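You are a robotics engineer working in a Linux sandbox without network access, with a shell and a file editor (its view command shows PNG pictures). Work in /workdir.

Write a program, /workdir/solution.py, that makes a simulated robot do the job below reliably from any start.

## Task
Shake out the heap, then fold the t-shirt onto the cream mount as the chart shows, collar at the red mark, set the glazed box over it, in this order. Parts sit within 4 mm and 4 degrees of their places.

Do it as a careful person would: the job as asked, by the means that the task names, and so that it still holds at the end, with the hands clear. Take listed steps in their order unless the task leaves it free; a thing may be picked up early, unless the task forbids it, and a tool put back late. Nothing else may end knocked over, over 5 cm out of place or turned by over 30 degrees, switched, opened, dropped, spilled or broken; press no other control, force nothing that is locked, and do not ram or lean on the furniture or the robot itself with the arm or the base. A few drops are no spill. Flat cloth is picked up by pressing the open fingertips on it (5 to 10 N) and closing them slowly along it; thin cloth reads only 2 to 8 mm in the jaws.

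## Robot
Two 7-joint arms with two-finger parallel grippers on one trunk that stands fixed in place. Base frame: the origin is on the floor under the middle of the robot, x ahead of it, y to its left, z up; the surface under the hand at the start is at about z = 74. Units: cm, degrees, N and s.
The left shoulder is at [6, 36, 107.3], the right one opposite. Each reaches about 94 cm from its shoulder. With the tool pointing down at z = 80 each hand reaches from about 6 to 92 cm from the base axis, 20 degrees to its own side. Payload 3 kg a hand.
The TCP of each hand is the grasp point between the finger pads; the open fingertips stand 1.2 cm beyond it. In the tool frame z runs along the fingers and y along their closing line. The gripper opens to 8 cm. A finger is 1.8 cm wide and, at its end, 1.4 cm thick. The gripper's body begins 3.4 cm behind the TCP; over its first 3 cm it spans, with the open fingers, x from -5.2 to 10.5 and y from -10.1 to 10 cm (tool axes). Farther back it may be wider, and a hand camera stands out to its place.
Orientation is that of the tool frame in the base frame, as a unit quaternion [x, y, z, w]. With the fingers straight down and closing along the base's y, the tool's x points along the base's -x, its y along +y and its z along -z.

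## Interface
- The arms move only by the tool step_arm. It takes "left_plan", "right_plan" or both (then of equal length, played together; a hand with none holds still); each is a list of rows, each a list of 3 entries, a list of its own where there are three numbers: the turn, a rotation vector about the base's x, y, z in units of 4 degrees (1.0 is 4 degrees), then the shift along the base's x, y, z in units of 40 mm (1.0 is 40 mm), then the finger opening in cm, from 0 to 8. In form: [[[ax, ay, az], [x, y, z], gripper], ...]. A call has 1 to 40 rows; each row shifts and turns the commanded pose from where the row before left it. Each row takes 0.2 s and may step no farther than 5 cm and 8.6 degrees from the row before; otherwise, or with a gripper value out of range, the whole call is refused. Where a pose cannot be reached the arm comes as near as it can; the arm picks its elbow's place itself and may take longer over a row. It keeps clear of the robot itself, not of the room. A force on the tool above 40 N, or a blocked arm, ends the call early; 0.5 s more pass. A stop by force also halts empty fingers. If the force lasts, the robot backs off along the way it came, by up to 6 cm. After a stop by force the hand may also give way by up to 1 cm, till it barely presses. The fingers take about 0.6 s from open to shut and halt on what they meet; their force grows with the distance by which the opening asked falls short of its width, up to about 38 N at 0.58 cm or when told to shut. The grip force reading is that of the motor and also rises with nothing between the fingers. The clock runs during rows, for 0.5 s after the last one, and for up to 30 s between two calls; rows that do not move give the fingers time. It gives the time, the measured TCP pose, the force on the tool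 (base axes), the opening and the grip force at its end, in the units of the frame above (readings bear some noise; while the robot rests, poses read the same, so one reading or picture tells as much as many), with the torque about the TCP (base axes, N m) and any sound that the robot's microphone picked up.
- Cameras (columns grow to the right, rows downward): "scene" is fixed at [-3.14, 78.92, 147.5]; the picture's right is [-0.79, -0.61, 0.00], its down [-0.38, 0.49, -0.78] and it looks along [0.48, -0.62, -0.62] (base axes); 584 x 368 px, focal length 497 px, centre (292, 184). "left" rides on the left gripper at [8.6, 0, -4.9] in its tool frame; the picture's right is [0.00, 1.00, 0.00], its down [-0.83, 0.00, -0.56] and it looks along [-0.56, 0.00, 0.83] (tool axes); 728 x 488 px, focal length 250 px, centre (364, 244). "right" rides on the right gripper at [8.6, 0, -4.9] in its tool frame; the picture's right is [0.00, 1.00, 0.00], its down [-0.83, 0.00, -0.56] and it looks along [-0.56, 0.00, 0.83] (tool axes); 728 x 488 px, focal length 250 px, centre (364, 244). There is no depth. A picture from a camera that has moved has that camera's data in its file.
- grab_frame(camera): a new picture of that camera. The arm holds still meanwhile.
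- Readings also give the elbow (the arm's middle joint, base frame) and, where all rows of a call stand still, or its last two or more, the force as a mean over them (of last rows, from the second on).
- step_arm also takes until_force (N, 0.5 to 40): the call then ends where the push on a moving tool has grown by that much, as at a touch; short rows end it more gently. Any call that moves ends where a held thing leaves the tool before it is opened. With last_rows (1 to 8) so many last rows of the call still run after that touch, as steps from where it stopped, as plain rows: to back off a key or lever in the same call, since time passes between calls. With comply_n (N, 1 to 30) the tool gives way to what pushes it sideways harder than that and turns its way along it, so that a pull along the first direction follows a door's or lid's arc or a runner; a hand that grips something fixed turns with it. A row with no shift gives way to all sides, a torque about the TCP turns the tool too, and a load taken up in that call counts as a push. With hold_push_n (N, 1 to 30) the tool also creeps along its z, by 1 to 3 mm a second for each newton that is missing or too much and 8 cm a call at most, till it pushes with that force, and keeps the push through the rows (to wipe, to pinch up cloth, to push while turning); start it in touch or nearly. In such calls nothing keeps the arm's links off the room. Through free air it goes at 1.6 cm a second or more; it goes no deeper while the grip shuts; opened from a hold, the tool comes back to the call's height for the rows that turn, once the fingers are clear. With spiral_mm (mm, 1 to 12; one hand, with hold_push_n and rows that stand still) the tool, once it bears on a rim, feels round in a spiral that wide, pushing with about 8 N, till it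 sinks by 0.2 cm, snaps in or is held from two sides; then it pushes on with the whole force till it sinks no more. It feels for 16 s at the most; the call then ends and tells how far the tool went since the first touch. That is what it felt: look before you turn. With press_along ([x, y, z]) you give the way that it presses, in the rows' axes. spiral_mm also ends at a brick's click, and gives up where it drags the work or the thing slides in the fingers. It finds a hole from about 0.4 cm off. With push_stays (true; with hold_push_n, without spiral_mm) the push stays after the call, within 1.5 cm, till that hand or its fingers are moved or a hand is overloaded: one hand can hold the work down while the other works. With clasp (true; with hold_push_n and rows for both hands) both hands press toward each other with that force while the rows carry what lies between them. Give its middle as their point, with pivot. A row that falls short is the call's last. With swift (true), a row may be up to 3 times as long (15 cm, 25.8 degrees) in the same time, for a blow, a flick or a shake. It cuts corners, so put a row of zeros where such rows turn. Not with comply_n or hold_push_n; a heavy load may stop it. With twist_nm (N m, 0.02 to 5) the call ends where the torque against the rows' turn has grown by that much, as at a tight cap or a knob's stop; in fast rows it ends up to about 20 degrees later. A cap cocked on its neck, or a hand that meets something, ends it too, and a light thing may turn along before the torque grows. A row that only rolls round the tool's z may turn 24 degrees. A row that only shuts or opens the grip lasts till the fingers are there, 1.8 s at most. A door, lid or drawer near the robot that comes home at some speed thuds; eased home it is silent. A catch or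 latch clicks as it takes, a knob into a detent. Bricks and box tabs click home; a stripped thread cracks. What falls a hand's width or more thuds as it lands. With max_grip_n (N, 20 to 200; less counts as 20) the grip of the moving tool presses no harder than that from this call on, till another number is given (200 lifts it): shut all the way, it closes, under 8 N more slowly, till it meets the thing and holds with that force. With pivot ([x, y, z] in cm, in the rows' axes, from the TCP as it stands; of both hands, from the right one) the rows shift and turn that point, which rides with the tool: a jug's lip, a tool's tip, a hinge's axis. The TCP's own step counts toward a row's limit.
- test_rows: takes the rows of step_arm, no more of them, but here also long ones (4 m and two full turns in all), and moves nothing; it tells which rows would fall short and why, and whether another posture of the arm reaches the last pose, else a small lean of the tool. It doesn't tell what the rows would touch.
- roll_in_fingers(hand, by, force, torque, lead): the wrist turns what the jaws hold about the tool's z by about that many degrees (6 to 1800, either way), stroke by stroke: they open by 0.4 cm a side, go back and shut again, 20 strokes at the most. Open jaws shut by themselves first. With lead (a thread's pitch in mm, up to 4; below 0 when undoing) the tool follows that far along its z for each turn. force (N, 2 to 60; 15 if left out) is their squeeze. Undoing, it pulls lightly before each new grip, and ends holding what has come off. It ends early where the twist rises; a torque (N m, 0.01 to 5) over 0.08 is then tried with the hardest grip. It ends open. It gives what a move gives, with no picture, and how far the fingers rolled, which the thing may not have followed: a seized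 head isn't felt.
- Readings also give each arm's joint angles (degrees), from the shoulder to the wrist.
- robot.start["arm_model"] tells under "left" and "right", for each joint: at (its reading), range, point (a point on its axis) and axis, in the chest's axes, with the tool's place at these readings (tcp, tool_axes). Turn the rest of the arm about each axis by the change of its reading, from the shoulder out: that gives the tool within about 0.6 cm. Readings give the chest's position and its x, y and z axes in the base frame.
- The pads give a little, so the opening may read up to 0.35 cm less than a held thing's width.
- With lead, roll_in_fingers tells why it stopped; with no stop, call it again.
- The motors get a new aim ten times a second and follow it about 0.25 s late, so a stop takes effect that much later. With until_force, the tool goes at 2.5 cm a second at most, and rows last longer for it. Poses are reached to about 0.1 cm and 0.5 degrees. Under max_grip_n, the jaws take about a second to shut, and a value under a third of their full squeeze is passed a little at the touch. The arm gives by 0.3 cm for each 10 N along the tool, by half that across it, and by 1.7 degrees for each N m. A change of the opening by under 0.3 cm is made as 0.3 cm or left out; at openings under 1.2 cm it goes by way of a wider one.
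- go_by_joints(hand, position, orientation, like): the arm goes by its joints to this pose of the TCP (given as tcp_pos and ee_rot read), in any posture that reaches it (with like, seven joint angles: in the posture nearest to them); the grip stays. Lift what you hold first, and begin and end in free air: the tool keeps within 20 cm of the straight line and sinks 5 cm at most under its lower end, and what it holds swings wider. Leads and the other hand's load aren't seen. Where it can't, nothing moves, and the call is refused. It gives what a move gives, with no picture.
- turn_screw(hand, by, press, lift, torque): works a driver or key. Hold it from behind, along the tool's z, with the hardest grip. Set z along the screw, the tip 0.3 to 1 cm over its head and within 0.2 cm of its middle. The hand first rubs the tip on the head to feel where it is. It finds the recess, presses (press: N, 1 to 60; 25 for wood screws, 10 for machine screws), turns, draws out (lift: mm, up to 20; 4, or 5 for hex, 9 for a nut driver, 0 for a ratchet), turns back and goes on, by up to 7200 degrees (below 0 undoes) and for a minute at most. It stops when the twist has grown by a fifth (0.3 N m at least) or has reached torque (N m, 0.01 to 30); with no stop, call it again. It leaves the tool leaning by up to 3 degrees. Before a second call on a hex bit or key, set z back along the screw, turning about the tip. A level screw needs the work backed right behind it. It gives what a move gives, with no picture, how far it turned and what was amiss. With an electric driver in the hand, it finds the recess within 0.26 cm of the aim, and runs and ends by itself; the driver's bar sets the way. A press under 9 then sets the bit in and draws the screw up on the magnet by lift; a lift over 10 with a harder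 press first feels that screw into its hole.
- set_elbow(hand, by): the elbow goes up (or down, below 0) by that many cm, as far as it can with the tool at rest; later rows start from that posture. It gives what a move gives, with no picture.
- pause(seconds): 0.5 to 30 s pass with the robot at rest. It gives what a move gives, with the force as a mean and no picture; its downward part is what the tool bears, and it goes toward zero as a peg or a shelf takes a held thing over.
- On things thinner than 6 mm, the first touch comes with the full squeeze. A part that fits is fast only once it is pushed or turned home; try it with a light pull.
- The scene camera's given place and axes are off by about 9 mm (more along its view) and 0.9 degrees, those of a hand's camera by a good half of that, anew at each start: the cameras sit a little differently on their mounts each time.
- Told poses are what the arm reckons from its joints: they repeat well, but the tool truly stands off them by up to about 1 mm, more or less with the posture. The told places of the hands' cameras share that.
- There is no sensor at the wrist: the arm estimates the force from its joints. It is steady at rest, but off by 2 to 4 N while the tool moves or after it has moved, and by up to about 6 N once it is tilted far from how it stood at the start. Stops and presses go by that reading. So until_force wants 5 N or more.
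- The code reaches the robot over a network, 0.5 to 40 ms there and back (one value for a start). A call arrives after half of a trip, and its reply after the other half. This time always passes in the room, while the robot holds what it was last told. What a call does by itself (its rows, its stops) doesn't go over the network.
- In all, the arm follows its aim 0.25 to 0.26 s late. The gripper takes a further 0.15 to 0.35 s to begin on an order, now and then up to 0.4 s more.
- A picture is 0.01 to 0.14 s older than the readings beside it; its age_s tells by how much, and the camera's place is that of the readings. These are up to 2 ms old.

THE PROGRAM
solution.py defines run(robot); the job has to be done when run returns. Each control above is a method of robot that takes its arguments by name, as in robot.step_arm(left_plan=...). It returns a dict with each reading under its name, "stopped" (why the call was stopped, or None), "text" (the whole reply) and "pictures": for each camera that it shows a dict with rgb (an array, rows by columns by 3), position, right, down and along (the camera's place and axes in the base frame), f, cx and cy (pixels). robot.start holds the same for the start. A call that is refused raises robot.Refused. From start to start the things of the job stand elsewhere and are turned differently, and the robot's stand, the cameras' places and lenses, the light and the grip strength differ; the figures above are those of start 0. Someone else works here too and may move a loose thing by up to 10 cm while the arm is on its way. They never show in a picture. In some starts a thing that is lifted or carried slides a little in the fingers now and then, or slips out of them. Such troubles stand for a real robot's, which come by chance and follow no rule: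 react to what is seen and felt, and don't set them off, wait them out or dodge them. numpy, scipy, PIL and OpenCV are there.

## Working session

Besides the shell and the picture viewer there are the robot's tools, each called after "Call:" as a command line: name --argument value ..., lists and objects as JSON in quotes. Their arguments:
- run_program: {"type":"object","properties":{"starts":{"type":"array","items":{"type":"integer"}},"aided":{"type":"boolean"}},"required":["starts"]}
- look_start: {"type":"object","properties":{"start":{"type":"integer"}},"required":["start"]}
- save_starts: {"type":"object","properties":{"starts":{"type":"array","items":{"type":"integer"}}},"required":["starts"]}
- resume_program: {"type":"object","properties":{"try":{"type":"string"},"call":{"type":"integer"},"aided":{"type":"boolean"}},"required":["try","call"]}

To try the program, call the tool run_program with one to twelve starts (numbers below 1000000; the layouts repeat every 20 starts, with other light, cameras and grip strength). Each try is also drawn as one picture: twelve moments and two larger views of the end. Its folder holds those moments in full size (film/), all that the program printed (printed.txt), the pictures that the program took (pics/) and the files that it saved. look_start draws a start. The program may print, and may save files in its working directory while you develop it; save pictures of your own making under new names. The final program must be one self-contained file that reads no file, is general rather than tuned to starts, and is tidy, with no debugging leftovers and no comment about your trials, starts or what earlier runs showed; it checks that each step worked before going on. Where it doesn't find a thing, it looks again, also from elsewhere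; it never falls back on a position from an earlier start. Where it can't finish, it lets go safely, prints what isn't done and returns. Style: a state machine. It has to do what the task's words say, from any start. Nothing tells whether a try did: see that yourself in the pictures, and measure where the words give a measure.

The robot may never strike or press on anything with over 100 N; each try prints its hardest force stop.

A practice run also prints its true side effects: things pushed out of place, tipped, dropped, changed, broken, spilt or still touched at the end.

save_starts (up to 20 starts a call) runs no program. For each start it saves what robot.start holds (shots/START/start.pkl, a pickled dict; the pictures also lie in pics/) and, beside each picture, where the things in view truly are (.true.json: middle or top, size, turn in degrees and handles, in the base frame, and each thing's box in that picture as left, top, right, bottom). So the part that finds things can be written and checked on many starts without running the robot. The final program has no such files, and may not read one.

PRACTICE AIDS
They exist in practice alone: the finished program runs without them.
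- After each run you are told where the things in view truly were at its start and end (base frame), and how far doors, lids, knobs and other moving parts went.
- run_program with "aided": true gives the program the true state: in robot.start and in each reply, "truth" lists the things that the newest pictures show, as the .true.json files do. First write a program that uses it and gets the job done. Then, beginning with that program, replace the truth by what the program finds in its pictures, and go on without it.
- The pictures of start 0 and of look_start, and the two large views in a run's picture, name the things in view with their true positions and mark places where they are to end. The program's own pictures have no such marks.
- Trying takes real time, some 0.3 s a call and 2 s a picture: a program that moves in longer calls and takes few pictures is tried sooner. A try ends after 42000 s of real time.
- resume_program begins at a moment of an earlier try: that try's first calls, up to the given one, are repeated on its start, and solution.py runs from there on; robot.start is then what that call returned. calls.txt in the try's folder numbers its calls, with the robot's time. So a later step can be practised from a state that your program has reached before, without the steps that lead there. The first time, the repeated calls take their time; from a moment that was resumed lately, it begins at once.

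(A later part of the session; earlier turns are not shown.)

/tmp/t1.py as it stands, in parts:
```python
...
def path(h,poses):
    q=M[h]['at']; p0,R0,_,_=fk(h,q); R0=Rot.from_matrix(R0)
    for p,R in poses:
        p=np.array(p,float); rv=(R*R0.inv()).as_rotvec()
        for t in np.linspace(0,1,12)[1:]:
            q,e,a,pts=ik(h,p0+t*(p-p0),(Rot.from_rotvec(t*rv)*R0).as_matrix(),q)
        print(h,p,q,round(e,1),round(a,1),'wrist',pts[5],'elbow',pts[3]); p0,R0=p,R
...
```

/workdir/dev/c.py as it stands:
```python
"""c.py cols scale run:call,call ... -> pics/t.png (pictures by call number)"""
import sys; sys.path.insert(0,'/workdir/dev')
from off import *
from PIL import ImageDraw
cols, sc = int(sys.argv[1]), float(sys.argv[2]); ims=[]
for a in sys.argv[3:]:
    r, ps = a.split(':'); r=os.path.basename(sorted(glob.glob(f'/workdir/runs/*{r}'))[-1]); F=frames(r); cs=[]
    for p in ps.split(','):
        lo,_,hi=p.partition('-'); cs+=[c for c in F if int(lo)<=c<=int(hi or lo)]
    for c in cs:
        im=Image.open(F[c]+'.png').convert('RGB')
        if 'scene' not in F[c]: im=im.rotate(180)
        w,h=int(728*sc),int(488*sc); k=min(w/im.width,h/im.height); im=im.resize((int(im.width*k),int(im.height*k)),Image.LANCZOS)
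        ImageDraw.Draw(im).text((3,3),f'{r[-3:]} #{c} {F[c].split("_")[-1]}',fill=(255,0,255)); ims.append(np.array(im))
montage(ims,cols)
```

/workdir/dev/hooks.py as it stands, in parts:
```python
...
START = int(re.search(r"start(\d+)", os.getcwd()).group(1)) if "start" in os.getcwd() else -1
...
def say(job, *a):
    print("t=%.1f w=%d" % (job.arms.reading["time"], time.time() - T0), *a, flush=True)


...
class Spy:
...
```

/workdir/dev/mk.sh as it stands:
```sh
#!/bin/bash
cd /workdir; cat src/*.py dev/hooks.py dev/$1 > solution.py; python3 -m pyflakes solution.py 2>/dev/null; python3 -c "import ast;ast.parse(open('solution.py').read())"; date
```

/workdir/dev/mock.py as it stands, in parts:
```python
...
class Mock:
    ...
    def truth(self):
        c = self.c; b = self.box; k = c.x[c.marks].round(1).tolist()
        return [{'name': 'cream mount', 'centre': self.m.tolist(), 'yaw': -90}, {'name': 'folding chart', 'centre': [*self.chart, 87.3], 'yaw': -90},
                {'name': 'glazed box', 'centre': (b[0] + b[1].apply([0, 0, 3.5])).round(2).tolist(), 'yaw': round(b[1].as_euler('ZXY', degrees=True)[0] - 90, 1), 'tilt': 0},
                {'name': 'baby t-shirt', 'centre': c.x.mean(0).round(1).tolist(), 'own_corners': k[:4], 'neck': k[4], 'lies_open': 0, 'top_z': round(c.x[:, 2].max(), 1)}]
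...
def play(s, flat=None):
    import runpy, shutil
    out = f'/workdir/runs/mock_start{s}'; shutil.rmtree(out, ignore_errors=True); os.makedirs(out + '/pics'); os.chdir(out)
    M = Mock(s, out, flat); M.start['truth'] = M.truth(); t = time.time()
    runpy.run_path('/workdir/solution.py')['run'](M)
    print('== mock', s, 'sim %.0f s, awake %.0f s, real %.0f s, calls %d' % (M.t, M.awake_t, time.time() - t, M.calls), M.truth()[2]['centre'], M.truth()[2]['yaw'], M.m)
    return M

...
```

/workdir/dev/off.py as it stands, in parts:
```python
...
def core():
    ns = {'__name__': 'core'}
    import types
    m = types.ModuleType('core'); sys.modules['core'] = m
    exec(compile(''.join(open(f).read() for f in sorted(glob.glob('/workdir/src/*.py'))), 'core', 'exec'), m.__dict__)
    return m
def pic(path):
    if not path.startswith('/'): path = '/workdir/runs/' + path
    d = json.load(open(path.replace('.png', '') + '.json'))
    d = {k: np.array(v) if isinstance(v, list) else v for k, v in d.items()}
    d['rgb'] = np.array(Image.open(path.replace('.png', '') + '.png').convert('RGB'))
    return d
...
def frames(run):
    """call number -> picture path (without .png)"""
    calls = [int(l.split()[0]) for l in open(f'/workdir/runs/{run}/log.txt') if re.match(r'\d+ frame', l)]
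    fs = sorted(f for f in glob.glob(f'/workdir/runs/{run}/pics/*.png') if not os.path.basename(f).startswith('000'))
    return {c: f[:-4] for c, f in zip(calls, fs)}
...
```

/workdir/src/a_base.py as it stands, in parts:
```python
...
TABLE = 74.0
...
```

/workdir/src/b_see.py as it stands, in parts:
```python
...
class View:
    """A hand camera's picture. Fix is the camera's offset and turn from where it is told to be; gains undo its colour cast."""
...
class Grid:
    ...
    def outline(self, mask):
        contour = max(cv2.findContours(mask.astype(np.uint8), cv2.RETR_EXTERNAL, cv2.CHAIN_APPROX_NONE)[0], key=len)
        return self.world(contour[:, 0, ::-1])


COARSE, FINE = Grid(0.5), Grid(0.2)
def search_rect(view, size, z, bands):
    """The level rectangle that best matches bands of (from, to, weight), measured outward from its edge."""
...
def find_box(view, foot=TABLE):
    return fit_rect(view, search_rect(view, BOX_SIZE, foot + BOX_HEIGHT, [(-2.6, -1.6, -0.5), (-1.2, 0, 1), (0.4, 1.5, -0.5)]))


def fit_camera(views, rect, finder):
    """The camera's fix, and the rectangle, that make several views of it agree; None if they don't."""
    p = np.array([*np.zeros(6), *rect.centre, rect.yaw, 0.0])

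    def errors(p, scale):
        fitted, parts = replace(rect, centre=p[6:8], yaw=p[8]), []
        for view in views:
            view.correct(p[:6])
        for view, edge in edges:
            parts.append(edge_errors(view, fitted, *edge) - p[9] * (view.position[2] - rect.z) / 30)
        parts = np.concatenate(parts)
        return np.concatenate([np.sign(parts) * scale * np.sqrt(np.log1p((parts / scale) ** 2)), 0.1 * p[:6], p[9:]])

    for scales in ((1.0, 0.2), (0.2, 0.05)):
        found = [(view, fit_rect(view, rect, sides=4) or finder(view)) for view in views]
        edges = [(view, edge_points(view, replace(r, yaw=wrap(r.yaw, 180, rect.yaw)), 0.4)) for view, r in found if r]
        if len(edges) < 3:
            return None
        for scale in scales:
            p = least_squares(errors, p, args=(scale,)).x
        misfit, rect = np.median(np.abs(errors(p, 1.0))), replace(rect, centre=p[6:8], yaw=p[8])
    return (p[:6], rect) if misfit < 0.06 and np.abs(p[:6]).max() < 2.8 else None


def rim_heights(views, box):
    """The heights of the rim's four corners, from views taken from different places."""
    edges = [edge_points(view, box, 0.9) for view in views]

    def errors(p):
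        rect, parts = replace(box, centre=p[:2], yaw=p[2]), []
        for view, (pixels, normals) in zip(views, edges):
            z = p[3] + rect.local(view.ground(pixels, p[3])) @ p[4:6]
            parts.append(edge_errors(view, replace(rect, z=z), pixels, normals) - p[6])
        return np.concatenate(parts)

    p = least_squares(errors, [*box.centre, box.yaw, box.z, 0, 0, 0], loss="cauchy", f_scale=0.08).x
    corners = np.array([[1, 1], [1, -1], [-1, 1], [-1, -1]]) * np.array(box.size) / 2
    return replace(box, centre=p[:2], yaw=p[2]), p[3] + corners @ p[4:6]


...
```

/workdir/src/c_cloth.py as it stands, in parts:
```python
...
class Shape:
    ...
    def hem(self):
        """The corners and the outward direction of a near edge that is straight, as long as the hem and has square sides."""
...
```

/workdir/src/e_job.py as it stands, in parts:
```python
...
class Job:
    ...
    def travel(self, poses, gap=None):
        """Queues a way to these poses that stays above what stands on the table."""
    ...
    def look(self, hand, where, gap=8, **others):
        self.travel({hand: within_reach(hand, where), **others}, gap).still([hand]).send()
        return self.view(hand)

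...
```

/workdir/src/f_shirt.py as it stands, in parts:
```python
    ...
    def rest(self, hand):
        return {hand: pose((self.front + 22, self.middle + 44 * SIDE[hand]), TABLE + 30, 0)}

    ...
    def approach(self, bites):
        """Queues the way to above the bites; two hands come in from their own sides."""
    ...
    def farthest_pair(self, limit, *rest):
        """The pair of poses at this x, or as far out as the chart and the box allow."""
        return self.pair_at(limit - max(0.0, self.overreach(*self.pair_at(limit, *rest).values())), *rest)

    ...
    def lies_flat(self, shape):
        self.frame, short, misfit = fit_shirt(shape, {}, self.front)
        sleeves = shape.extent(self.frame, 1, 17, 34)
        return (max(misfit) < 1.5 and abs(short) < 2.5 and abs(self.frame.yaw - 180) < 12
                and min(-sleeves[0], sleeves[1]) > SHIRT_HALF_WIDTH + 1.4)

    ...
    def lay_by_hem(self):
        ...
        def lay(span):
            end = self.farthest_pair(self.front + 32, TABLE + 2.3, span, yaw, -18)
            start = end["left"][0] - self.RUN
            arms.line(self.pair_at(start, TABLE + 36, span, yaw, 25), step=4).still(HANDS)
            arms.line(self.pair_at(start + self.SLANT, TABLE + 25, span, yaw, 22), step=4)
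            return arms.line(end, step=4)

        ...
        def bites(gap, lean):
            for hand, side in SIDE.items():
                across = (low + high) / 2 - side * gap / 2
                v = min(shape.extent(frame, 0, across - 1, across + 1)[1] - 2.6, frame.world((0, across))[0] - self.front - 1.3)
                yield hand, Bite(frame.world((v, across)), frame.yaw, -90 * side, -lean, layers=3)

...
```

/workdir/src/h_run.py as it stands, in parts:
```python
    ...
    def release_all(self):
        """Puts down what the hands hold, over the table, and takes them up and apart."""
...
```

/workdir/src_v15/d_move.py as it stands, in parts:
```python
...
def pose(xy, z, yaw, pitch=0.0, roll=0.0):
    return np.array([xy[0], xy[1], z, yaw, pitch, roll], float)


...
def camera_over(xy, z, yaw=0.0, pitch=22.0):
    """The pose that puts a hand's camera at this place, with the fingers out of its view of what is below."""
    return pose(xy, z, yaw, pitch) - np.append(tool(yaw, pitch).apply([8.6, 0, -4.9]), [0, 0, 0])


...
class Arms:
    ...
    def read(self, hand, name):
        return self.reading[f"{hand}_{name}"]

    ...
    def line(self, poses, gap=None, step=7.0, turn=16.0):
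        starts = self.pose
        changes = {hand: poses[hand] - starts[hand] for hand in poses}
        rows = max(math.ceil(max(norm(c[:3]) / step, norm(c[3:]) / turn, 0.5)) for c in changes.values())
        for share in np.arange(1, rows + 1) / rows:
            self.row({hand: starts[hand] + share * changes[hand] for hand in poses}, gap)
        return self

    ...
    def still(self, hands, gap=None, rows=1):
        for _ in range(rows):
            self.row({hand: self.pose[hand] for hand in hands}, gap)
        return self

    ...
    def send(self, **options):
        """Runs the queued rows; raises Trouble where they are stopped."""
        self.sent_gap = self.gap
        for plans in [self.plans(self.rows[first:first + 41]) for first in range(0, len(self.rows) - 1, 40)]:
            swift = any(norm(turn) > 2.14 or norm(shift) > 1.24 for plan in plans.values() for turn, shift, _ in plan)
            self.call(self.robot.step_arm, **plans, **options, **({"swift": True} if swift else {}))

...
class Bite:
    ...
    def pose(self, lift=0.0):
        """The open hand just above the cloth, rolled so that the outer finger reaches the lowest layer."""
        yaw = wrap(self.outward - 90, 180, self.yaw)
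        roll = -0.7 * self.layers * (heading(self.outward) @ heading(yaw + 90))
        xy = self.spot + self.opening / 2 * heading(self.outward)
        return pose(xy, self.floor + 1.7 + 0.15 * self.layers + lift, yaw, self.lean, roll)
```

```bash
cd /workdir; cat > dev/exp_dry.py <<'E'


HALF = [(0, 0), (12.3, 0), (12.3, 9), (11.8, 19.5), (14.4, 17.8), (19.2, 23.6), (12.3, 30.1), (4.2, 34.1), (0, 33.1)]
OUT = np.array(HALF + [(-u, v) for u, v in HALF[-2:0:-1]], float)[:, ::-1]


class Fake(Shape):
    def __init__(self, poly):
        m = np.zeros(FINE.points.shape[:2], np.uint8)
        cv2.fillPoly(m, [np.round((np.array(poly) - FINE.origin) / FINE.cell).astype(np.int32)[:, ::-1]], 1)
        self.mask, self.z, self.star, self.whole = m > 0, 74.4, 0, True
        self.area, self.points, self.outline = m.sum() * 0.04, FINE.points[m > 0], FINE.outline(m > 0)
        self.centre = self.points.mean(0)

    def matches(self, view, point):
        return True


class Dev(Job):
    RUN, SLANT = ((31, 10), (32, 3))[START // 20 % 2]
    PULL, CARRY, PRESS = 6.0, (2, 0)[START // 20 % 2], 5

    def note(self, *a): pass
    def check_hold(self, hands): pass

    def pinch(self, bites, shape=None):
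        arms = self.arms
        self.approach(bites).line({hand: bite.pose(lift=1.5) for hand, bite in bites.items()}, step=3.5)
        arms.line({hand: bite.pose() for hand, bite in bites.items()}).play()
        arms.still(list(bites), gap=0).send()

    def see_shirt(self, height=0.4):
        self.look("right", camera_over((self.front + 15, self.middle), TABLE + 38), **self.rest("left"))
        return Fake(self.polys.pop(0))

    def choose(self, options, then=None):
        n, real = [0], self.arms.reachable
        def counted():
            n[0] += 1
            return real()
        self.arms.reachable = counted
        try:
            b = super().choose(options, then)
        finally:
            self.arms.reachable = real
        if n[0] > 1: print("   chose no.", n[0], "#%d" % self.robot.calls)
        return b


def run(robot):
    job = Dev(Spy(robot))
    state = job.survey
    for _ in range(12):
        try:
            state = state()
        except Trouble as e:
            say(job, "TROUBLE", state.__name__, e)
            if "no longer" not in str(e): return
        if state == job.sort_out: break
    a, hc, m = job.arms, truth("shirt")["centre"], np.array(truth("cream")["centre"])
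    say(job, "far", round(job.far - job.front, 1), "front", job.front, "box", job.box.centre.round(1))
    job.travel({"left": pose(hc, 90, 0), **job.rest("right")}, gap=6).line({"left": pose(hc, 77.5, 0)}, step=4).still(["left"], gap=0)
    a.line({"left": pose(hc, 108, 0)}).line({"left": pose(m[:2] + (0, 5), 108, 0)}).line({"left": pose((min(m[0] + 28, 72), m[1] + 8), 105, 0)}).line({"left": pose((min(m[0] + 28, 72), m[1] + 8), 87, 0)}).still(["left"], gap=6)
    a.line({"left": pose(m[:2] + (10, 0), 108, 0)}).play()
    o = np.array([job.front, job.middle]); F = job.far - job.front
    hemx = job.farthest_pair(job.front + 32, TABLE + 2.3, 23, 90, -18)["left"][0] + 3.7
    print("   hem at", round(hemx - job.front, 1))
    flat = OUT * [-1, 1] + (hemx, job.middle)
    clip = lambda lo, hi, dy=0: np.c_[flat[:, 0], np.clip(flat[:, 1] - o[1], lo, hi) + o[1] + dy]
    s = 1 if START % 2 else -1
    steps = [("lay_by_hem", [o + [(9, -14), (4, 9.5), (25, 17), (30, -9)]], None),
             ("turn_over", [flat], None),
             ("fold_sides", [clip(-17, 30) if s > 0 else clip(-30, 17)], {}),
             ("fold_sides", [clip(-30, 7.5, 7) if s > 0 else clip(-7.5, 30, -7)], {-s: 7.5}), ("fold_sides", [clip(-7.5, 7.5, 5 * s)], {1: 7.5, -1: 7.5}), ("fold_top", None, None),
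             ("carry_shirt", [np.array([(-18, -7.5), (-18, 7.5), (0, 7.5), (0, -7.5)]) + (hemx, job.middle + 5 * s)], None)]
    for name, polys, folds in steps:
        job.robot.log.write("STATE %s\n" % name)
        try:
            job.polys = polys
            if name in ("turn_over", "lay_by_hem"):
                job.shape = job.see_shirt(); job.hem = job.shape.hem(); job.folds = {}; job.lies_flat(job.shape)
            if folds is not None: job.folds = folds
            nxt = getattr(job, name)()
            if nxt == job.sort_out and "fold" in name: print("   misfit", name)
        except Trouble as e:
            say(job, "TROUBLE", name, "#%d" % job.robot.calls, str(e)[:150])
            job.release_all()
E
python3 - <<'E'
s=open('/workdir/src/f_shirt.py').read()
s=s.replace('start = end["left"][0] - self.RUN','start = max(19.5, end["left"][0] - self.RUN)')
open('/workdir/src/f_shirt.py','w').write(s)
E
dev/mk.sh exp_dry.py; cd dev; python3 mock.py 7 28 2>&1 | tail -30
```

```text
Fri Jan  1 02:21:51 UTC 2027
t=40.3 w=2 far 32.8 front 23.5 box [ 70.6 -19. ]
   hem at 30.1
== mock 7 sim 158 s, awake 7 s, real 4 s, calls 94 [70.56, -19.0, 77.61] -179.9 [44.  58.5 75. ]
t=41.9 w=2 far 37.2 front 33.0 box [81.2 -8.9]
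      MOCK 38 left out of reach  left out of reach [ 72.  76. 105.]
   hem at 34.6
   chose no. 6 #60
   chose no. 4 #73
== mock 28 sim 159 s, awake 7 s, real 4 s, calls 94 [81.13, -8.94, 77.61] -179.9 [54.  68.5 75. ]
```

Call:
run_program --starts '[7,47,28,8,0,1,60,13,16,2,23]' --aided true

```text
start 7: the program ran to its end; ended at 233 s after 115 calls; force stops 0; side effects: none; picture: runs/016_start7/film.png
truly, at the start (base frame, cm): baby t-shirt middle [44.9, 26.0, 77.2], its own corners (two of the hem, then the upper outer ends) [[49.8, 29.3, 74.2], [45.7, 28.4, 74.2], [36.9, 31.5, 74.5], [48.1, 17.3, 74.1]], the middle of its top edge [36.6, 21.5, 75.0], 24% lying open; glazed box middle [42.6, -12.0, 77.5], turned 176.0 degrees; cream mount middle [44.0, 58.5, 75.0], turned -90.0 degrees; box frame back middle [44.0, 58.5, 74.4], turned -90.0 degrees; folding chart middle [66.0, 23.2, 87.3], turned -90.0 degrees; card tray middle [73.1, 64.6, 76.7], turned 88.0 degrees
truly, at the end (base frame, cm): baby t-shirt middle [71.6, 66.8, 77.6], its own corners (two of the hem, then the upper outer ends) [[71.4, 74.4, 74.6], [73.0, 67.7, 76.3], [63.1, 66.8, 74.7], [79.9, 65.9, 74.5]], the middle of its top edge [69.7, 64.1, 75.3], 20% lying open; glazed box middle [71.1, -19.7, 77.5], turned -180.0 degrees; cream mount middle [44.0, 58.5, 75.0], turned -90.0 degrees; box frame back middle [44.0, 58.5, 74.4], turned -90.0 degrees; card tray middle [73.1, 64.6, 76.7], turned 88.0 degrees
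t=45.4 w=166 far 33.2 front 23.0 box [ 71.1 -19.5]
   hem at 30.6
   chose no. 4 #72

start 47: the program ran to its end; ended at 230 s after 115 calls; force stops 0; side effects: none; picture: runs/016_start47/film.png
truly, at the start (base frame, cm): baby t-shirt middle [44.9, 26.0, 77.2], its own corners (two of the hem, then the upper outer ends) [[49.8, 29.3, 74.2], [45.7, 28.4, 74.2], [36.9, 31.5, 74.5], [48.1, 17.3, 74.1]], the middle of its top edge [36.6, 21.5, 75.0], 24% lying open; glazed box middle [42.6, -12.0, 77.5], turned 176.0 degrees; cream mount middle [44.0, 58.5, 75.0], turned -90.0 degrees; box frame back middle [44.0, 58.5, 74.4], turned -90.0 degrees; folding chart middle [66.0, 23.2, 87.3], turned -90.0 degrees
truly, at the end (base frame, cm): baby t-shirt middle [71.2, 66.1, 77.4], its own corners (two of the hem, then the upper outer ends) [[72.1, 72.6, 74.6], [72.2, 66.0, 77.9], [65.3, 67.8, 74.5], [81.1, 65.1, 74.5]], the middle of its top edge [69.6, 62.1, 74.8], 22% lying open; glazed box middle [71.1, -19.5, 77.5], turned 180.0 degrees; cream mount middle [44.0, 58.5, 75.0], turned -90.0 degrees; box frame back middle [44.0, 58.5, 74.4], turned -90.0 degrees; card tray middle [73.1, 64.6, 76.7], turned 88.0 degrees
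t=46.0 w=166 far 33.2 front 23.0 box [ 70.9 -19.5]
   hem at 30.6
   chose no. 4 #72

start 28: the program ran to its end; ended at 211 s after 116 calls; force stops 0; side effects: none; picture: runs/016_start28/film.png
truly, at the start (base frame, cm): baby t-shirt middle [55.1, 35.0, 77.1], its own corners (two of the hem, then the upper outer ends) [[58.2, 37.3, 74.1], [60.0, 30.3, 74.1], [58.9, 28.9, 74.1], [48.6, 39.9, 74.1]], the middle of its top edge [54.7, 30.8, 77.8], 21% lying open; glazed box middle [52.3, 9.5, 77.5], turned -157.0 degrees; cream mount middle [54.0, 68.5, 75.0], turned -90.0 degrees; box frame back middle [54.0, 68.5, 74.4], turned -90.0 degrees
truly, at the end (base frame, cm): baby t-shirt middle [71.0, 76.2, 79.3], its own corners (two of the hem, then the upper outer ends) [[73.2, 78.8, 78.8], [75.1, 75.9, 74.6], [73.3, 74.7, 75.3], [65.2, 82.0, 74.1]], the middle of its top edge [72.1, 70.6, 79.7], 20% lying open; glazed box middle [81.0, -9.6, 77.5], turned 180.0 degrees; cream mount middle [54.0, 68.5, 75.0], turned -90.0 degrees; box frame back middle [54.0, 68.5, 74.4], turned -90.0 degrees; card tray middle [82.4, 73.6, 76.7], turned 83.0 degrees
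t=23.3 w=77 TROUBLE park_box the box is no longer where it was seen
t=51.9 w=184 far 36.8 front 33.0 box [81.  -9.6]
   hem at 34.1
t=107.4 w=717 TROUBLE turn_over #66 the hands can't get at the cloth
   chose no. 3 #76

start 8: the program ran to its end; ended at 19 s after 17 calls; force stops 0; side effects: none; picture: runs/016_start8/film.png
truly, at the start (base frame, cm): baby t-shirt middle [55.1, 35.0, 77.1], its own corners (two of the hem, then the upper outer ends) [[58.2, 37.3, 74.1], [60.0, 30.3, 74.1], [58.9, 28.9, 74.1], [48.6, 39.9, 74.1]], the middle of its top edge [54.7, 30.8, 77.8], 21% lying open; glazed box middle [52.3, 9.5, 77.5], turned -157.0 degrees; cream mount middle [54.0, 68.5, 75.0], turned -90.0 degrees; folding chart middle [82.7, 35.8, 87.3], turned -91.0 degrees; box frame back middle [54.0, 68.5, 74.4], turned -90.0 degrees
truly, at the end (base frame, cm): baby t-shirt middle [55.1, 35.0, 77.1], its own corners (two of the hem, then the upper outer ends) [[58.2, 37.3, 74.1], [60.0, 30.3, 74.1], [58.9, 28.9, 74.1], [48.6, 39.9, 74.1]], the middle of its top edge [54.7, 30.8, 77.8], 21% lying open; glazed box middle [52.3, 9.5, 77.5], turned -157.0 degrees; cream mount middle [54.0, 68.5, 75.0], turned -90.0 degrees; box frame back middle [54.0, 68.5, 74.4], turned -90.0 degrees; card tray middle [82.4, 73.6, 76.7], turned 83.0 degrees; folding chart middle [82.7, 35.8, 87.3], turned -91.0 degrees
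t=19.1 w=64 TROUBLE survey the right camera's views do not agree

start 0: the program ran to its end; ended at 222 s after 108 calls; force stops 0; side effects: none; picture: runs/016_start0/film.png
truly, at the start (base frame, cm): baby t-shirt middle [45.0, 25.0, 77.1], its own corners (two of the hem, then the upper outer ends) [[41.8, 22.7, 74.1], [40.0, 29.7, 74.1], [41.1, 31.1, 74.1], [51.4, 20.1, 74.1]], the middle of its top edge [45.3, 29.2, 77.8], 21% lying open; glazed box middle [49.3, -11.6, 77.5], turned -11.0 degrees; cream mount middle [44.0, 58.5, 75.0], turned -90.0 degrees; folding chart middle [68.3, 25.2, 87.3], turned -90.0 degrees; box frame back middle [44.0, 58.5, 74.4], turned -90.0 degrees
truly, at the end (base frame, cm): baby t-shirt middle [72.5, 67.7, 77.2], its own corners (two of the hem, then the upper outer ends) [[70.2, 63.6, 74.6], [66.3, 67.5, 74.5], [68.1, 68.9, 74.5], [77.6, 63.6, 74.5]], the middle of its top edge [72.5, 74.2, 74.5], 22% lying open; glazed box middle [71.1, -19.5, 77.5], turned 0.0 degrees; cream mount middle [44.0, 58.5, 75.0], turned -90.0 degrees; box frame back middle [44.0, 58.5, 74.4], turned -90.0 degrees; card tray middle [69.6, 70.5, 76.7], turned 88.0 degrees; folding chart middle [68.3, 25.2, 87.3], turned -90.0 degrees
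t=20.4 w=68 TROUBLE park_box the box is no longer where it was seen
t=36.7 w=130 far 35.8 front 23.0 box [ 71.  -19.5]
   hem at 33.1

start 1: the program ran to its end; ended at 215 s after 104 calls; force stops 0; side effects: none; picture: runs/016_start1/film.png
truly, at the start (base frame, cm): baby t-shirt middle [44.9, 26.0, 77.2], its own corners (two of the hem, then the upper outer ends) [[49.8, 29.3, 74.2], [45.7, 28.4, 74.2], [36.9, 31.5, 74.5], [48.1, 17.3, 74.1]], the middle of its top edge [36.6, 21.5, 75.0], 24% lying open; glazed box middle [43.1, -3.3, 77.5], turned -22.0 degrees; cream mount middle [44.0, 58.5, 75.0], turned -90.0 degrees; box frame back middle [44.0, 58.5, 74.4], turned -90.0 degrees; folding chart middle [72.2, 22.3, 87.3], turned -93.0 degrees
truly, at the end (base frame, cm): baby t-shirt middle [71.3, 66.4, 77.4], its own corners (two of the hem, then the upper outer ends) [[73.6, 74.5, 74.5], [72.6, 68.0, 76.3], [65.1, 66.8, 74.5], [80.9, 66.8, 74.5]], the middle of its top edge [71.0, 63.0, 74.5], 23% lying open; glazed box middle [71.0, -19.5, 77.5], turned 0.0 degrees; cream mount middle [44.0, 58.5, 75.0], turned -90.0 degrees; box frame back middle [44.0, 58.5, 74.4], turned -90.0 degrees; card tray middle [71.7, 63.0, 76.7], turned 82.0 degrees
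t=49.7 w=175 far 37.2 front 23.0 box [ 71.  -19.5]
   hem at 34.6
t=134.6 w=870 TROUBLE fold_sides #67 it found no way there; nothing moved

start 60: the program ran to its end; ended at 235 s after 112 calls; force stops 0; side effects: none; picture: runs/016_start60/film.png
truly, at the start (base frame, cm): baby t-shirt middle [45.0, 25.0, 77.1], its own corners (two of the hem, then the upper outer ends) [[41.8, 22.7, 74.1], [40.0, 29.7, 74.1], [41.1, 31.1, 74.1], [51.4, 20.1, 74.1]], the middle of its top edge [45.3, 29.2, 77.8], 21% lying open; glazed box middle [49.3, -11.6, 77.5], turned -11.0 degrees; folding chart middle [68.3, 25.2, 87.3], turned -90.0 degrees; cream mount middle [44.0, 58.5, 75.0], turned -90.0 degrees; box frame back middle [44.0, 58.5, 74.4], turned -90.0 degrees
truly, at the end (base frame, cm): baby t-shirt middle [72.9, 66.9, 77.5], its own corners (two of the hem, then the upper outer ends) [[70.9, 63.7, 74.6], [68.0, 67.8, 74.5], [68.7, 69.2, 74.6], [79.4, 61.3, 76.3]], the middle of its top edge [73.5, 73.1, 74.6], 20% lying open; glazed box middle [71.6, -19.5, 77.5], turned 0.0 degrees; cream mount middle [44.0, 58.5, 75.0], turned -90.0 degrees; box frame back middle [44.0, 58.5, 74.4], turned -90.0 degrees; card tray middle [69.6, 70.5, 76.7], turned 88.0 degrees; folding chart middle [68.3, 25.2, 87.3], turned -90.0 degrees
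t=44.8 w=153 far 35.8 front 23.0 box [ 71.6 -19.6]
   hem at 33.1

start 13: the program ran to its end; ended at 203 s after 104 calls; force stops 0; side effects: none; picture: runs/016_start13/film.png
truly, at the start (base frame, cm): baby t-shirt middle [54.9, 26.0, 77.2], its own corners (two of the hem, then the upper outer ends) [[59.8, 29.2, 74.2], [55.7, 28.4, 74.2], [46.9, 31.4, 74.5], [58.1, 17.3, 74.1]], the middle of its top edge [46.6, 21.4, 75.0], 24% lying open; glazed box middle [53.2, -1.1, 77.5], turned 67.0 degrees; cream mount middle [54.0, 58.5, 75.0], turned -90.0 degrees; box frame back middle [54.0, 58.5, 74.4], turned -90.0 degrees; folding chart middle [81.9, 22.3, 87.3], turned -86.0 degrees
truly, at the end (base frame, cm): baby t-shirt middle [72.8, 66.3, 80.3], its own corners (two of the hem, then the upper outer ends) [[73.8, 71.6, 79.4], [74.1, 67.6, 79.0], [67.7, 69.2, 74.1], [79.3, 63.2, 74.5]], the middle of its top edge [69.3, 60.4, 79.3], 17% lying open; glazed box middle [81.8, -19.7, 77.5], turned -180.0 degrees; cream mount middle [54.0, 58.5, 75.0], turned -90.0 degrees; box frame back middle [54.0, 58.5, 74.4], turned -90.0 degrees; card tray middle [81.8, 59.4, 76.7], turned 89.0 degrees; folding chart middle [81.9, 22.3, 87.3], turned -86.0 degrees
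t=42.6 w=153 far 37.8 front 33.0 box [ 81.8 -19.7]
   hem at 35.1
   chose no. 4 #53
   chose no. 4 #67
t=201.0 w=924 TROUBLE carry_shirt #103 a hand did not reach its place

start 16: the program ran to its end; ended at 239 s after 104 calls; force stops 0; side effects: none; picture: runs/016_start16/film.png
truly, at the start (base frame, cm): baby t-shirt middle [44.9, 36.0, 77.2], its own corners (two of the hem, then the upper outer ends) [[49.8, 39.2, 74.2], [45.7, 38.4, 74.2], [36.9, 41.4, 74.5], [48.1, 27.3, 74.1]], the middle of its top edge [36.6, 31.4, 75.0], 24% lying open; glazed box middle [47.3, 9.8, 77.5], turned 95.0 degrees; folding chart middle [73.1, 35.3, 87.3], turned -89.0 degrees
truly, at the end (base frame, cm): baby t-shirt middle [71.4, 76.0, 77.3], its own corners (two of the hem, then the upper outer ends) [[73.0, 84.3, 74.6], [72.6, 75.5, 76.9], [63.9, 78.9, 74.8], [80.8, 79.2, 77.9]], the middle of its top edge [70.1, 73.0, 74.6], 23% lying open; glazed box middle [71.6, -9.6, 77.5], turned 180.0 degrees; cream mount middle [44.0, 68.5, 75.0], turned -90.0 degrees; box frame back middle [44.0, 68.5, 74.4], turned -90.0 degrees; card tray middle [71.5, 72.6, 76.7], turned 97.0 degrees
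t=39.8 w=153 far 37.8 front 23.0 box [71.6 -9.5]
   hem at 35.1

start 2: the program ran to its end; ended at 223 s after 112 calls; force stops 0; side effects: none; picture: runs/016_start2/film.png
truly, at the start (base frame, cm): baby t-shirt middle [49.9, 31.0, 77.2], its own corners (two of the hem, then the upper outer ends) [[54.8, 34.3, 74.2], [50.7, 33.4, 74.2], [41.9, 36.5, 74.5], [53.1, 22.3, 74.1]], the middle of its top edge [41.6, 26.5, 75.0], 24% lying open; glazed box middle [42.8, -3.1, 77.5], turned -12.0 degrees; cream mount middle [49.0, 63.5, 75.0], turned -90.0 degrees; box frame back middle [49.0, 63.5, 74.4], turned -90.0 degrees; folding chart middle [73.3, 26.8, 87.3], turned -89.0 degrees
truly, at the end (base frame, cm): baby t-shirt middle [72.7, 71.4, 78.7], its own corners (two of the hem, then the upper outer ends) [[72.2, 78.1, 74.6], [73.7, 72.5, 77.2], [63.1, 71.7, 76.4], [79.5, 68.7, 74.5]], the middle of its top edge [69.1, 67.4, 75.0], 18% lying open; glazed box middle [76.8, -14.5, 77.5], turned 0.0 degrees; cream mount middle [49.0, 63.5, 75.0], turned -90.0 degrees; box frame back middle [49.0, 63.5, 74.4], turned -90.0 degrees; card tray middle [76.8, 66.5, 76.7], turned 89.0 degrees
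t=48.4 w=179 far 35.8 front 28.0 box [ 76.8 -14.5]
   hem at 33.1
   chose no. 4 #60

start 23: the program ran to its end; ended at 216 s after 103 calls; force stops 0; side effects: none; picture: runs/016_start23/film.png
truly, at the start (base frame, cm): baby t-shirt middle [45.0, 25.0, 77.1], its own corners (two of the hem, then the upper outer ends) [[41.8, 22.7, 74.1], [40.0, 29.7, 74.1], [41.1, 31.1, 74.1], [51.4, 20.1, 74.1]], the middle of its top edge [45.3, 29.2, 77.8], 21% lying open; glazed box middle [43.7, 0.5, 77.5], turned -110.0 degrees; cream mount middle [44.0, 58.5, 75.0], turned -90.0 degrees; box frame back middle [44.0, 58.5, 74.4], turned -90.0 degrees; folding chart middle [71.1, 21.0, 87.3], turned -91.0 degrees; card tray middle [70.3, 62.4, 76.7], turned 85.0 degrees
truly, at the end (base frame, cm): baby t-shirt middle [72.5, 67.1, 77.2], its own corners (two of the hem, then the upper outer ends) [[69.5, 65.5, 74.5], [66.3, 69.1, 74.6], [67.8, 68.5, 75.1], [78.4, 62.8, 74.5]], the middle of its top edge [71.6, 72.4, 74.6], 20% lying open; glazed box middle [71.1, -19.7, 77.5], turned 0.0 degrees; cream mount middle [44.0, 58.5, 75.0], turned -90.0 degrees; box frame back middle [44.0, 58.5, 74.4], turned -90.0 degrees; card tray middle [70.3, 62.4, 76.7], turned 85.0 degrees
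t=38.3 w=146 far 37.2 front 23.0 box [ 71.1 -19.8]
   hem at 34.6
```

```bash
cd /workdir; grep -E "^(5[5-9]|6[0-6]|7[0-6]) " runs/016_start28/log.txt | cut -c1-330; echo; grep -E "^(5[6-9]|6[0-8]) " runs/016_start1/log.txt | cut -c1-330; echo;  grep -E "^(9[7-9]|10[0-4]) " runs/016_start13/log.txt | grep -v frame | cut -c1-400; echo; grep -E "test" runs/016_start7/log.txt runs/016_start13/log.txt runs/016_start2/log.txt | grep -v "every row" | cut -c1-300; python3 dev/c.py 4 0.5 016_start8:11-17
```

```text
55 frame right [{'centre': [71.0, 76.2, 79.3], 'corners': [[64.3, 81.8, 74.5], [67.7, 71.4, 78.9], [77.1, 70.6, 77.4], [76.5, 83.3, 76.5]], 'top_z': 84.4, 'own_corners': [[73.2, 78.8, 78.8], [75.1, 75.9, 74.6], [73.3, 74.7, 75.3], [65.2, 82.0, 74.1]], 'lies_open': 0.2, 'neck': [72.1, 70.6, 79.7]}, {'centre': [81.0, -9.6, 77.5], 
56 t=97.9 w=668 n=7 ['swift'] l [54.06, 41.93, 110.99] F[1.1, -0.4, 0.0] M[0.15, 0.11, -0.04] g7.98/0 J[-117, 29, 119, 125, -26, 72, 14] E14 | r [53.95, -42.05, 110.96] F[-1.0, 1.5, 0.8] M[-0.08, 0.0, -0.02] g8.01/0 J[-59, -19, 47, 127, 15, 67, -20] E-8 
57 t=102.5 w=682 n=0 ['hand', 'position', 'orientation', 'like'] l [53.97, 41.99, 110.99] F[1.3, -1.1, -0.7] M[0.18, 0.11, 0.09] g7.98/0 J[-7, -13, 0, 127, 0, 66, -7] E-0 
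58 t=104.3 w=687 n=6 ['swift'] l [60.06, 17.09, 87.94] F[1.3, -0.1, -1.0] M[0.17, 0.06, -0.02] g7.98/0 J[8, 20, 12, 122, -6, 38, 24] E2 | r [59.98, -14.97, 88.02] F[-0.4, 1.2, 0.7] M[-0.13, -0.06, -0.06] g8.01/0 J[-27, 32, 50, 119, -35, 45, 44] E12 
59 t=106.4 w=693 n=0 ['hand', 'position', 'orientation', 'like'] l [59.96, 17.0, 88.02] F[0.9, -0.8, -0.2] M[0.21, -0.03, -0.08] g7.98/0 J[-37, 37, 59, 120, -44, 48, 48] E15 
60 t=107.4 w=697 n=0 ['hand', 'position', 'orientation', 'like'] r [60.01, -14.99, 88.01] F[-1.9, 0.4, 0.0] M[-0.05, -0.14, -0.04] g8.01/0 J[-36, 40, 60, 118, -47, 50, 51] E16 
61 test left hand would fall short: row 16, 17 (row 16: the arm would meet the other arm; short by 4.9 cm and 2.0 degrees; no clear posture reaches the last pose from here; it does with the tool turned by [-15.0, 0.0, 0.0] degrees about the base axes)
62 test left hand would fall short: row 19, 20 (row 19: the arm would meet the other arm; short by 2.7 cm and 1.0 degrees; no clear posture reaches the last pose from here; it does with the tool turned by [-15.0, 0.0, 0.0] degrees about the base axes)
63 test left hand would fall short: row 15, 16 (row 15: the arm would meet the other arm; short by 0.5 cm and 0.0 degrees; no clear posture reaches the last pose from here; it does with the tool turned by [-15.0, 0.0, 0.0] degrees about the base axes)
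64 test right hand would fall short: row 19 (row 19: the arm would meet the other arm; short by 1.8 cm and 1.0 degrees; another posture of the arm reaches the last pose)
65 test left hand would fall short: row 19 (row 19: the arm would meet the other arm; short by 2.9 cm and 0.0 degrees; another posture of the arm reaches the last pose)
66 test left hand would fall short: row 10 (row 10: the arm would meet the other arm; short by 1.2 cm and 0.0 degrees; another posture of the arm reaches the last pose)
70 t=113.1 w=740 n=7 ['swift'] l [54.07, 41.94, 111.08] F[0.3, 0.5, 0.3] M[0.02, 0.02, -0.02] g8.01/0 J[-114, 33, 117, 125, -30, 73, 16] E15 | r [53.93, -42.19, 110.95] F[0.3, 0.9, -1.2] M[0.02, 0.15, 0.14] g7.98/0 J[-105, 44, 113, 124, -40, 80, 24] E20 
71 t=117.3 w=750 n=0 ['hand', 'position', 'orientation', 'like'] l [53.99, 41.98, 111.01] F[0.4, -0.8, -0.5] M[0.15, 0.03, 0.03] g8.01/0 J[-7, -13, 0, 127, 0, 66, -7] E-0 
72 t=119.0 w=755 n=6 ['swift'] l [59.91, 16.95, 88.0] F[-0.3, -1.2, 0.1] M[0.17, -0.09, -0.03] g8.01/0 J[8, 20, 12, 122, -7, 38, 24] E2 | r [60.0, -15.08, 88.01] F[-1.3, 0.0, 0.1] M[-0.03, -0.14, -0.1] g7.98/0 J[-38, 43, 64, 117, -50, 53, 53] E17 
73 t=121.1 w=759 n=0 ['hand', 'position', 'orientation', 'like'] l [60.09, 17.02, 87.99] F[0.4, -0.1, -0.8] M[-0.04, -0.03, 0.08] g8.01/0 J[-37, 37, 59, 120, -44, 48, 48] E15 
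74 test left hand would fall short: row 13, 14, 15 (row 13: the arm is stretched; short by 0.3 cm and 0.0 degrees; another posture of the arm reaches the last pose)
75 test left hand would fall short: row 11, 12, 13, 14, 15, 16, 17, 18, 19, 20 (row 11: the arm is stretched; short by 0.9 cm and 0.0 degrees; another posture of the arm reaches the last pose)
76 test every row is in reach

56 t=107.2 w=774 n=0 ['hand', 'position', 'orientation', 'like'] r [49.98, -15.97, 88.05] F[0.3, 0.5, 0.0] M[0.11, 0.08, 0.11] g7.96/0 J[-51, 31, 73, 138, -46, 42, 57] E16 
57 test every row is in reach
58 t=110.4 w=788 n=11 [] l [33.93, 18.22, 75.96] F[0.3, -0.6, 1.0] M[0.05, 0.15, -0.09] g3.64/0 J[-48, 41, 58, 156, -90, 33, 93] E22 | r [54.87, 11.71, 76.0] F[0.2, 0.1, 0.6] M[0.14, -0.04, 0.21] g3.60/0 J[7, 68, 49, 81, -46, 63, 65] E13 
59 t=111.5 w=791 n=1 [] l [33.93, 18.23, 75.96] F[0.4, -0.5, 0.7] M[0.03, 0.16, -0.13] g0.00/16 J[-48, 41, 58, 156, -90, 33, 93] E22 | r [54.88, 11.71, 76.0] F[0.2, 0.2, 0.3] M[0.08, -0.01, 0.2] g0.00/18 J[7, 68, 49, 81, -46, 63, 65] E13 
60 t=119.0 w=811 n=23 ['swift'] l [32.42, -18.37, 76.14] F[-0.6, 0.6, 1.7] M[-0.12, -0.07, -0.11] g0.00/15 J[43, 42, 20, 112, -26, 31, 81] E7 | r [53.27, -11.89, 76.14] F[-0.8, 2.0, 1.2] M[-0.11, -0.15, 0.13] g0.00/17 J[-26, 51, 51, 119, -50, 48, 57] E18 
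61 t=121.7 w=821 n=8 [] l [32.44, -11.76, 87.15] F[0.4, -1.0, 1.7] M[-0.01, 0.08, -0.09] g2.60/0 J[32, 20, 28, 128, -16, 35, 72] E5 | r [53.34, -23.35, 87.09] F[0.7, -1.3, 0.0] M[0.23, 0.16, 0.07] g2.60/0 J[-54, 36, 68, 130, -40, 54, 42] E17 
62 t=124.3 w=828 n=10 ['swift'] l [44.98, 43.93, 103.97] F[-0.8, -0.6, 1.2] M[0.02, -0.15, -0.1] g7.96/0 J[-3, -24, -9, 148, -4, 56, -8] E2 | r [44.09, -0.07, 104.29] F[0.7, -1.2, 0.3] M[0.22, 0.18, 0.2] g8.00/0 J[-33, 33, 83, 111, -16, 80, 57] E15 
63 frame right [{'centre': [71.3, 66.4, 77.4], 'corners': [[63.2, 66.4, 78.1], [72.7, 59.2, 78.7], [82.3, 68.0, 75.2], [74.6, 74.8, 75.4]], 'top_z': 83.4, 'own_corners': [[73.6, 74.5, 74.5], [72.6, 68.0, 76.3], [65.1, 66.8, 74.5], [80.9, 66.8, 74.5]], 'lies_open': 0.23, 'neck': [71.0, 63.0, 74.5]}, {'centre': [71.0, -19.5, 77.5]
64 t=127.1 w=840 n=7 ['swift'] l [54.01, 42.16, 110.97] F[0.1, -0.4, 0.3] M[0.03, 0.13, -0.09] g7.96/0 J[0, -13, -7, 127, -2, 66, -6] E1 | r [54.18, -41.9, 111.03] F[1.0, -0.9, 1.2] M[0.13, 0.16, 0.17] g8.00/0 J[-102, 49, 112, 123, -44, 83, 27] E22 
65 t=131.9 w=859 n=0 ['hand', 'position', 'orientation', 'like'] r [54.04, -41.97, 111.03] F[1.4, -0.2, 1.2] M[-0.03, 0.27, 0.09] g8.00/0 J[-7, -13, 0, 127, 0, 66, -7] E-0 
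66 t=134.6 w=869 n=6 ['swift'] l [50.1, 15.87, 87.99] F[0.0, -0.2, 0.6] M[0.07, 0.01, -0.08] g7.96/0 J[14, 9, 10, 140, -3, 31, 27] E1 | r [49.97, -16.02, 87.94] F[-0.5, -0.6, -0.1] M[0.05, 0.06, 0.09] g8.00/0 J[7, 9, 16, 141, -4, 31, 28] E1 
68 t=136.4 w=873 n=3 [] l [50.07, 20.0, 87.95] F[-0.8, -1.0, 0.3] M[0.07, -0.14, -0.11] g3.48/0 J[11, 6, 9, 144, -1, 30, 21] E1 | r [50.03, -20.0, 88.04] F[0.8, 0.1, 0.8] M[-0.04, 0.14, 0.17] g3.48/0 J[4, 7, 15, 144, -3, 30, 22] E1 

98 test every row is in reach
99 t=194.0 w=903 n=11 ['swift'] l [50.72, 5.0, 76.73] F[-0.1, 1.2, 1.8] M[-0.04, 0.06, 0.14] g4.60/0 J[-108, -38, 148, 126, 43, 24, -84] E-11 | r [54.97, -44.04, 104.0] F[-1.2, 0.1, 1.0] M[0.16, -0.05, 0.09] g4.60/0 J[-105, 36, 104, 129, -38, 67, 19] E18 
100 t=195.6 w=908 n=1 [] l [50.72, 5.0, 76.75] F[-0.1, 1.1, 1.7] M[-0.04, 0.05, 0.14] g0.00/17 J[-108, -38, 148, 126, 43, 24, -84] E-11 
101 t=199.2 w=919 n=15 ['swift'] l [56.55, 43.03, 79.03] F[-1.3, -1.5, -0.2] M[0.18, -0.21, 0.09] g0.00/16 J[-159, -28, 155, 133, 29, 25, -209] E-7 
102 t=200.3 w=922 n=17 [] l [56.58, 45.91, 79.28] F[-0.3, -1.6, 1.0] M[0.26, -0.15, 0.11] g0.00/17 J[-164, -28, 156, 132, 26, 25, -209] E-7 ['left hand out of reach, approached as far as the arm can: row 3 (row 3: joint 1, 7 at its end (1 is at the shoulder); short by 1.6 cm and 1.0 degrees)']
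103 t=201.0 w=924 n=8 [] l [56.62, 46.63, 79.37] F[-0.7, -0.5, 0.5] M[0.04, 0.05, 0.16] g0.00/17 J[-164, -28, 155, 132, 25, 26, -208] E-7 ['left hand out of reach, approached as far as the arm can: row 1 (row 1: joint 1, 7 at its end (1 is at the shoulder); short by 1.9 cm and 1.0 degrees)']
104 t=203.2 w=931 n=5 [] l [56.64, 46.67, 88.04] F[0.3, -0.5, -1.9] M[0.01, -0.09, 0.27] g3.50/0 J[-147, -18, 136, 133, 20, 36, -205] E-7 | r [55.03, -44.04, 104.01] F[-0.3, -0.5, 0.2] M[0.18, 0.03, 0.08] g3.50/0 J[-105, 36, 104, 129, -38, 67, 19] E18 

runs/016_start7/log.txt:69 test left hand would fall short: row 16, 17, 18, 19, 20 (row 16: the arm would meet the robot's body; short by 1.0 cm and 0.0 degrees; another posture of the arm reaches the last pose)
runs/016_start7/log.txt:70 test left hand would fall short: row 16, 17, 18, 19, 20 (row 16: the arm would meet the robot's body; short by 1.0 cm and 0.0 degrees; another posture of the arm reaches the last pose)
runs/016_start7/log.txt:71 test left hand would fall short: row 16, 17, 18, 19, 20 (row 16: the arm would meet the robot's body; short by 1.0 cm and 0.0 degrees; another posture of the arm reaches the last pose)
runs/016_start13/log.txt:50 test left hand would fall short: row 19, 20 (row 19: the arm would meet the other arm; short by 3.4 cm and 1.0 degrees; no clear posture reaches the last pose from here; it does with the tool turned by [-15.0, 0.0, 0.0] degrees about the base axes)
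runs/016_start13/log.txt:51 test left hand would fall short: row 19, 20 (row 19: the arm would meet the other arm; short by 1.8 cm and 0.0 degrees; no clear posture reaches the last pose from here; it does with the tool turned by [-15.0, 0.0, 0.0] degrees about the base axes)
runs/016_start13/log.txt:52 test left hand would fall short: row 16, 17, 39 (row 16: the arm would meet the other arm; short by 5.0 cm and 2.0 degrees; no clear posture reaches the last pose from here; it does with the tool turned by [-15.0, 0.0, 0.0] degrees about the base axes)
runs/016_start13/log.txt:64 test left hand would fall short: row 20, 21, 22, 23, 24, 25, 26, 27, 28, 29, 30, 31 (row 20: the arm would meet the other arm; short by 1.9 cm and 0.0 degrees; another posture of the arm reaches the last pose)
runs/016_start13/log.txt:65 test left hand would fall short: row 21, 22, 23, 24, 25, 26, 27, 28, 29, 30 (row 21: the arm would meet the other arm; short by 0.8 cm and 0.0 degrees; another posture of the arm reaches the last pose)
runs/016_start13/log.txt:66 test left hand would fall short: row 18, 19, 20, 21, 22, 23, 24, 25, 26, 27, 28, 29, 30, 31 (row 18: the arm would meet the other arm; short by 0.5 cm and 0.0 degrees; another posture of the arm reaches the last pose)
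runs/016_start2/log.txt:57 test left hand would fall short: row 18 (row 18: the arm would meet the other arm; short by 3.4 cm and 1.0 degrees; no clear posture reaches the last pose from here; it does with the tool turned by [-15.0, 0.0, 0.0] degrees about the base axes)
runs/016_start2/log.txt:58 test left hand would fall short: row 18, 19, 20, 21, 22, 23, 24, 25, 26, 27, 28 (row 18: the arm would meet the other arm; short by 3.3 cm and 1.0 degrees; no clear posture reaches the last pose from here; it does with the tool turned by [-15.0, 0.0, 0.0] degrees about the
runs/016_start2/log.txt:59 test left hand would fall short: row 18, 19, 20, 21, 22, 23, 24, 25, 26, 27, 28, 29, 30, 31, 32, 33, 34, 35 (row 18: the arm would meet the other arm; short by 3.2 cm and 1.0 degrees; no clear posture reaches the last pose from here; it does with the tool turned by [-15.0,
```

View /workdir/pics/t.png

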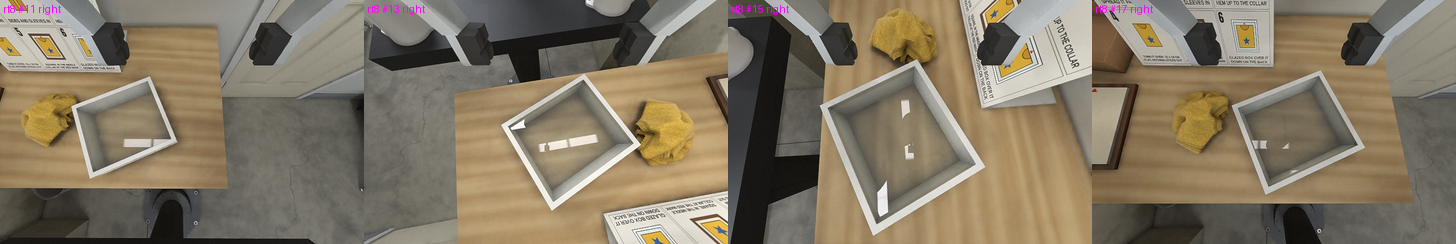

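```bash
cd /workdir; python3 - <<'E'
import sys; sys.path.insert(0,'dev')
from off import *
C=core(); F=frames('016_start8')
V=[C.View(pic(F[c]),np.zeros(6)) for c in (11,13,15,17)]
for v in V: print(C.search_rect(v, C.BOX_SIZE, 81, [(-2.6, -1.6, -0.5), (-1.2, 0, 1), (0.4, 1.5, -0.5)]), '\n   ', C.find_box(v))
import inspect
src=''.join(open('src/b_see.py').read())
i=src.index('def fit_camera'); j=src.index('def rim_heights')
code=src[i:j].replace("    return (p[:6], rect) if","    print(p.round(2), misfit, len(edges))\n    return (p[:6], rect) if")
exec(code, C.__dict__)
print(C.fit_camera(V, C.find_box(V[0]), C.find_box))
E
python3 - <<'E'
import pickle,numpy as np
S=pickle.load(open('/workdir/dev/surveys.pkl','rb'))
fx=np.array([v[h][0] for v in S.values() for h in ('left','right') if v.get(h) is not None])
print(len(fx), np.abs(fx).max(0).round(2), fx.std(0).round(2))
E
```

```text
Rect(centre=array([52.5,  9.5]), yaw=-66, size=(24.8, 21.8), z=81) 
    Rect(centre=array([52.61639124,  9.88593834]), yaw=np.float64(-66.72291914162538), size=(24.8, 21.8), z=81.0)
Rect(centre=array([52.5, 10.5]), yaw=-66, size=(24.8, 21.8), z=81) 
    None
Rect(centre=array([46.5, 33.5]), yaw=-66, size=(24.8, 21.8), z=81) 
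    None
Rect(centre=array([52.5,  9. ]), yaw=-66, size=(24.8, 21.8), z=81) 
    None
None
110 [0.71 0.99 1.66 0.73 0.94 1.24] [0.27 0.31 0.66 0.3  0.33 0.38]
```

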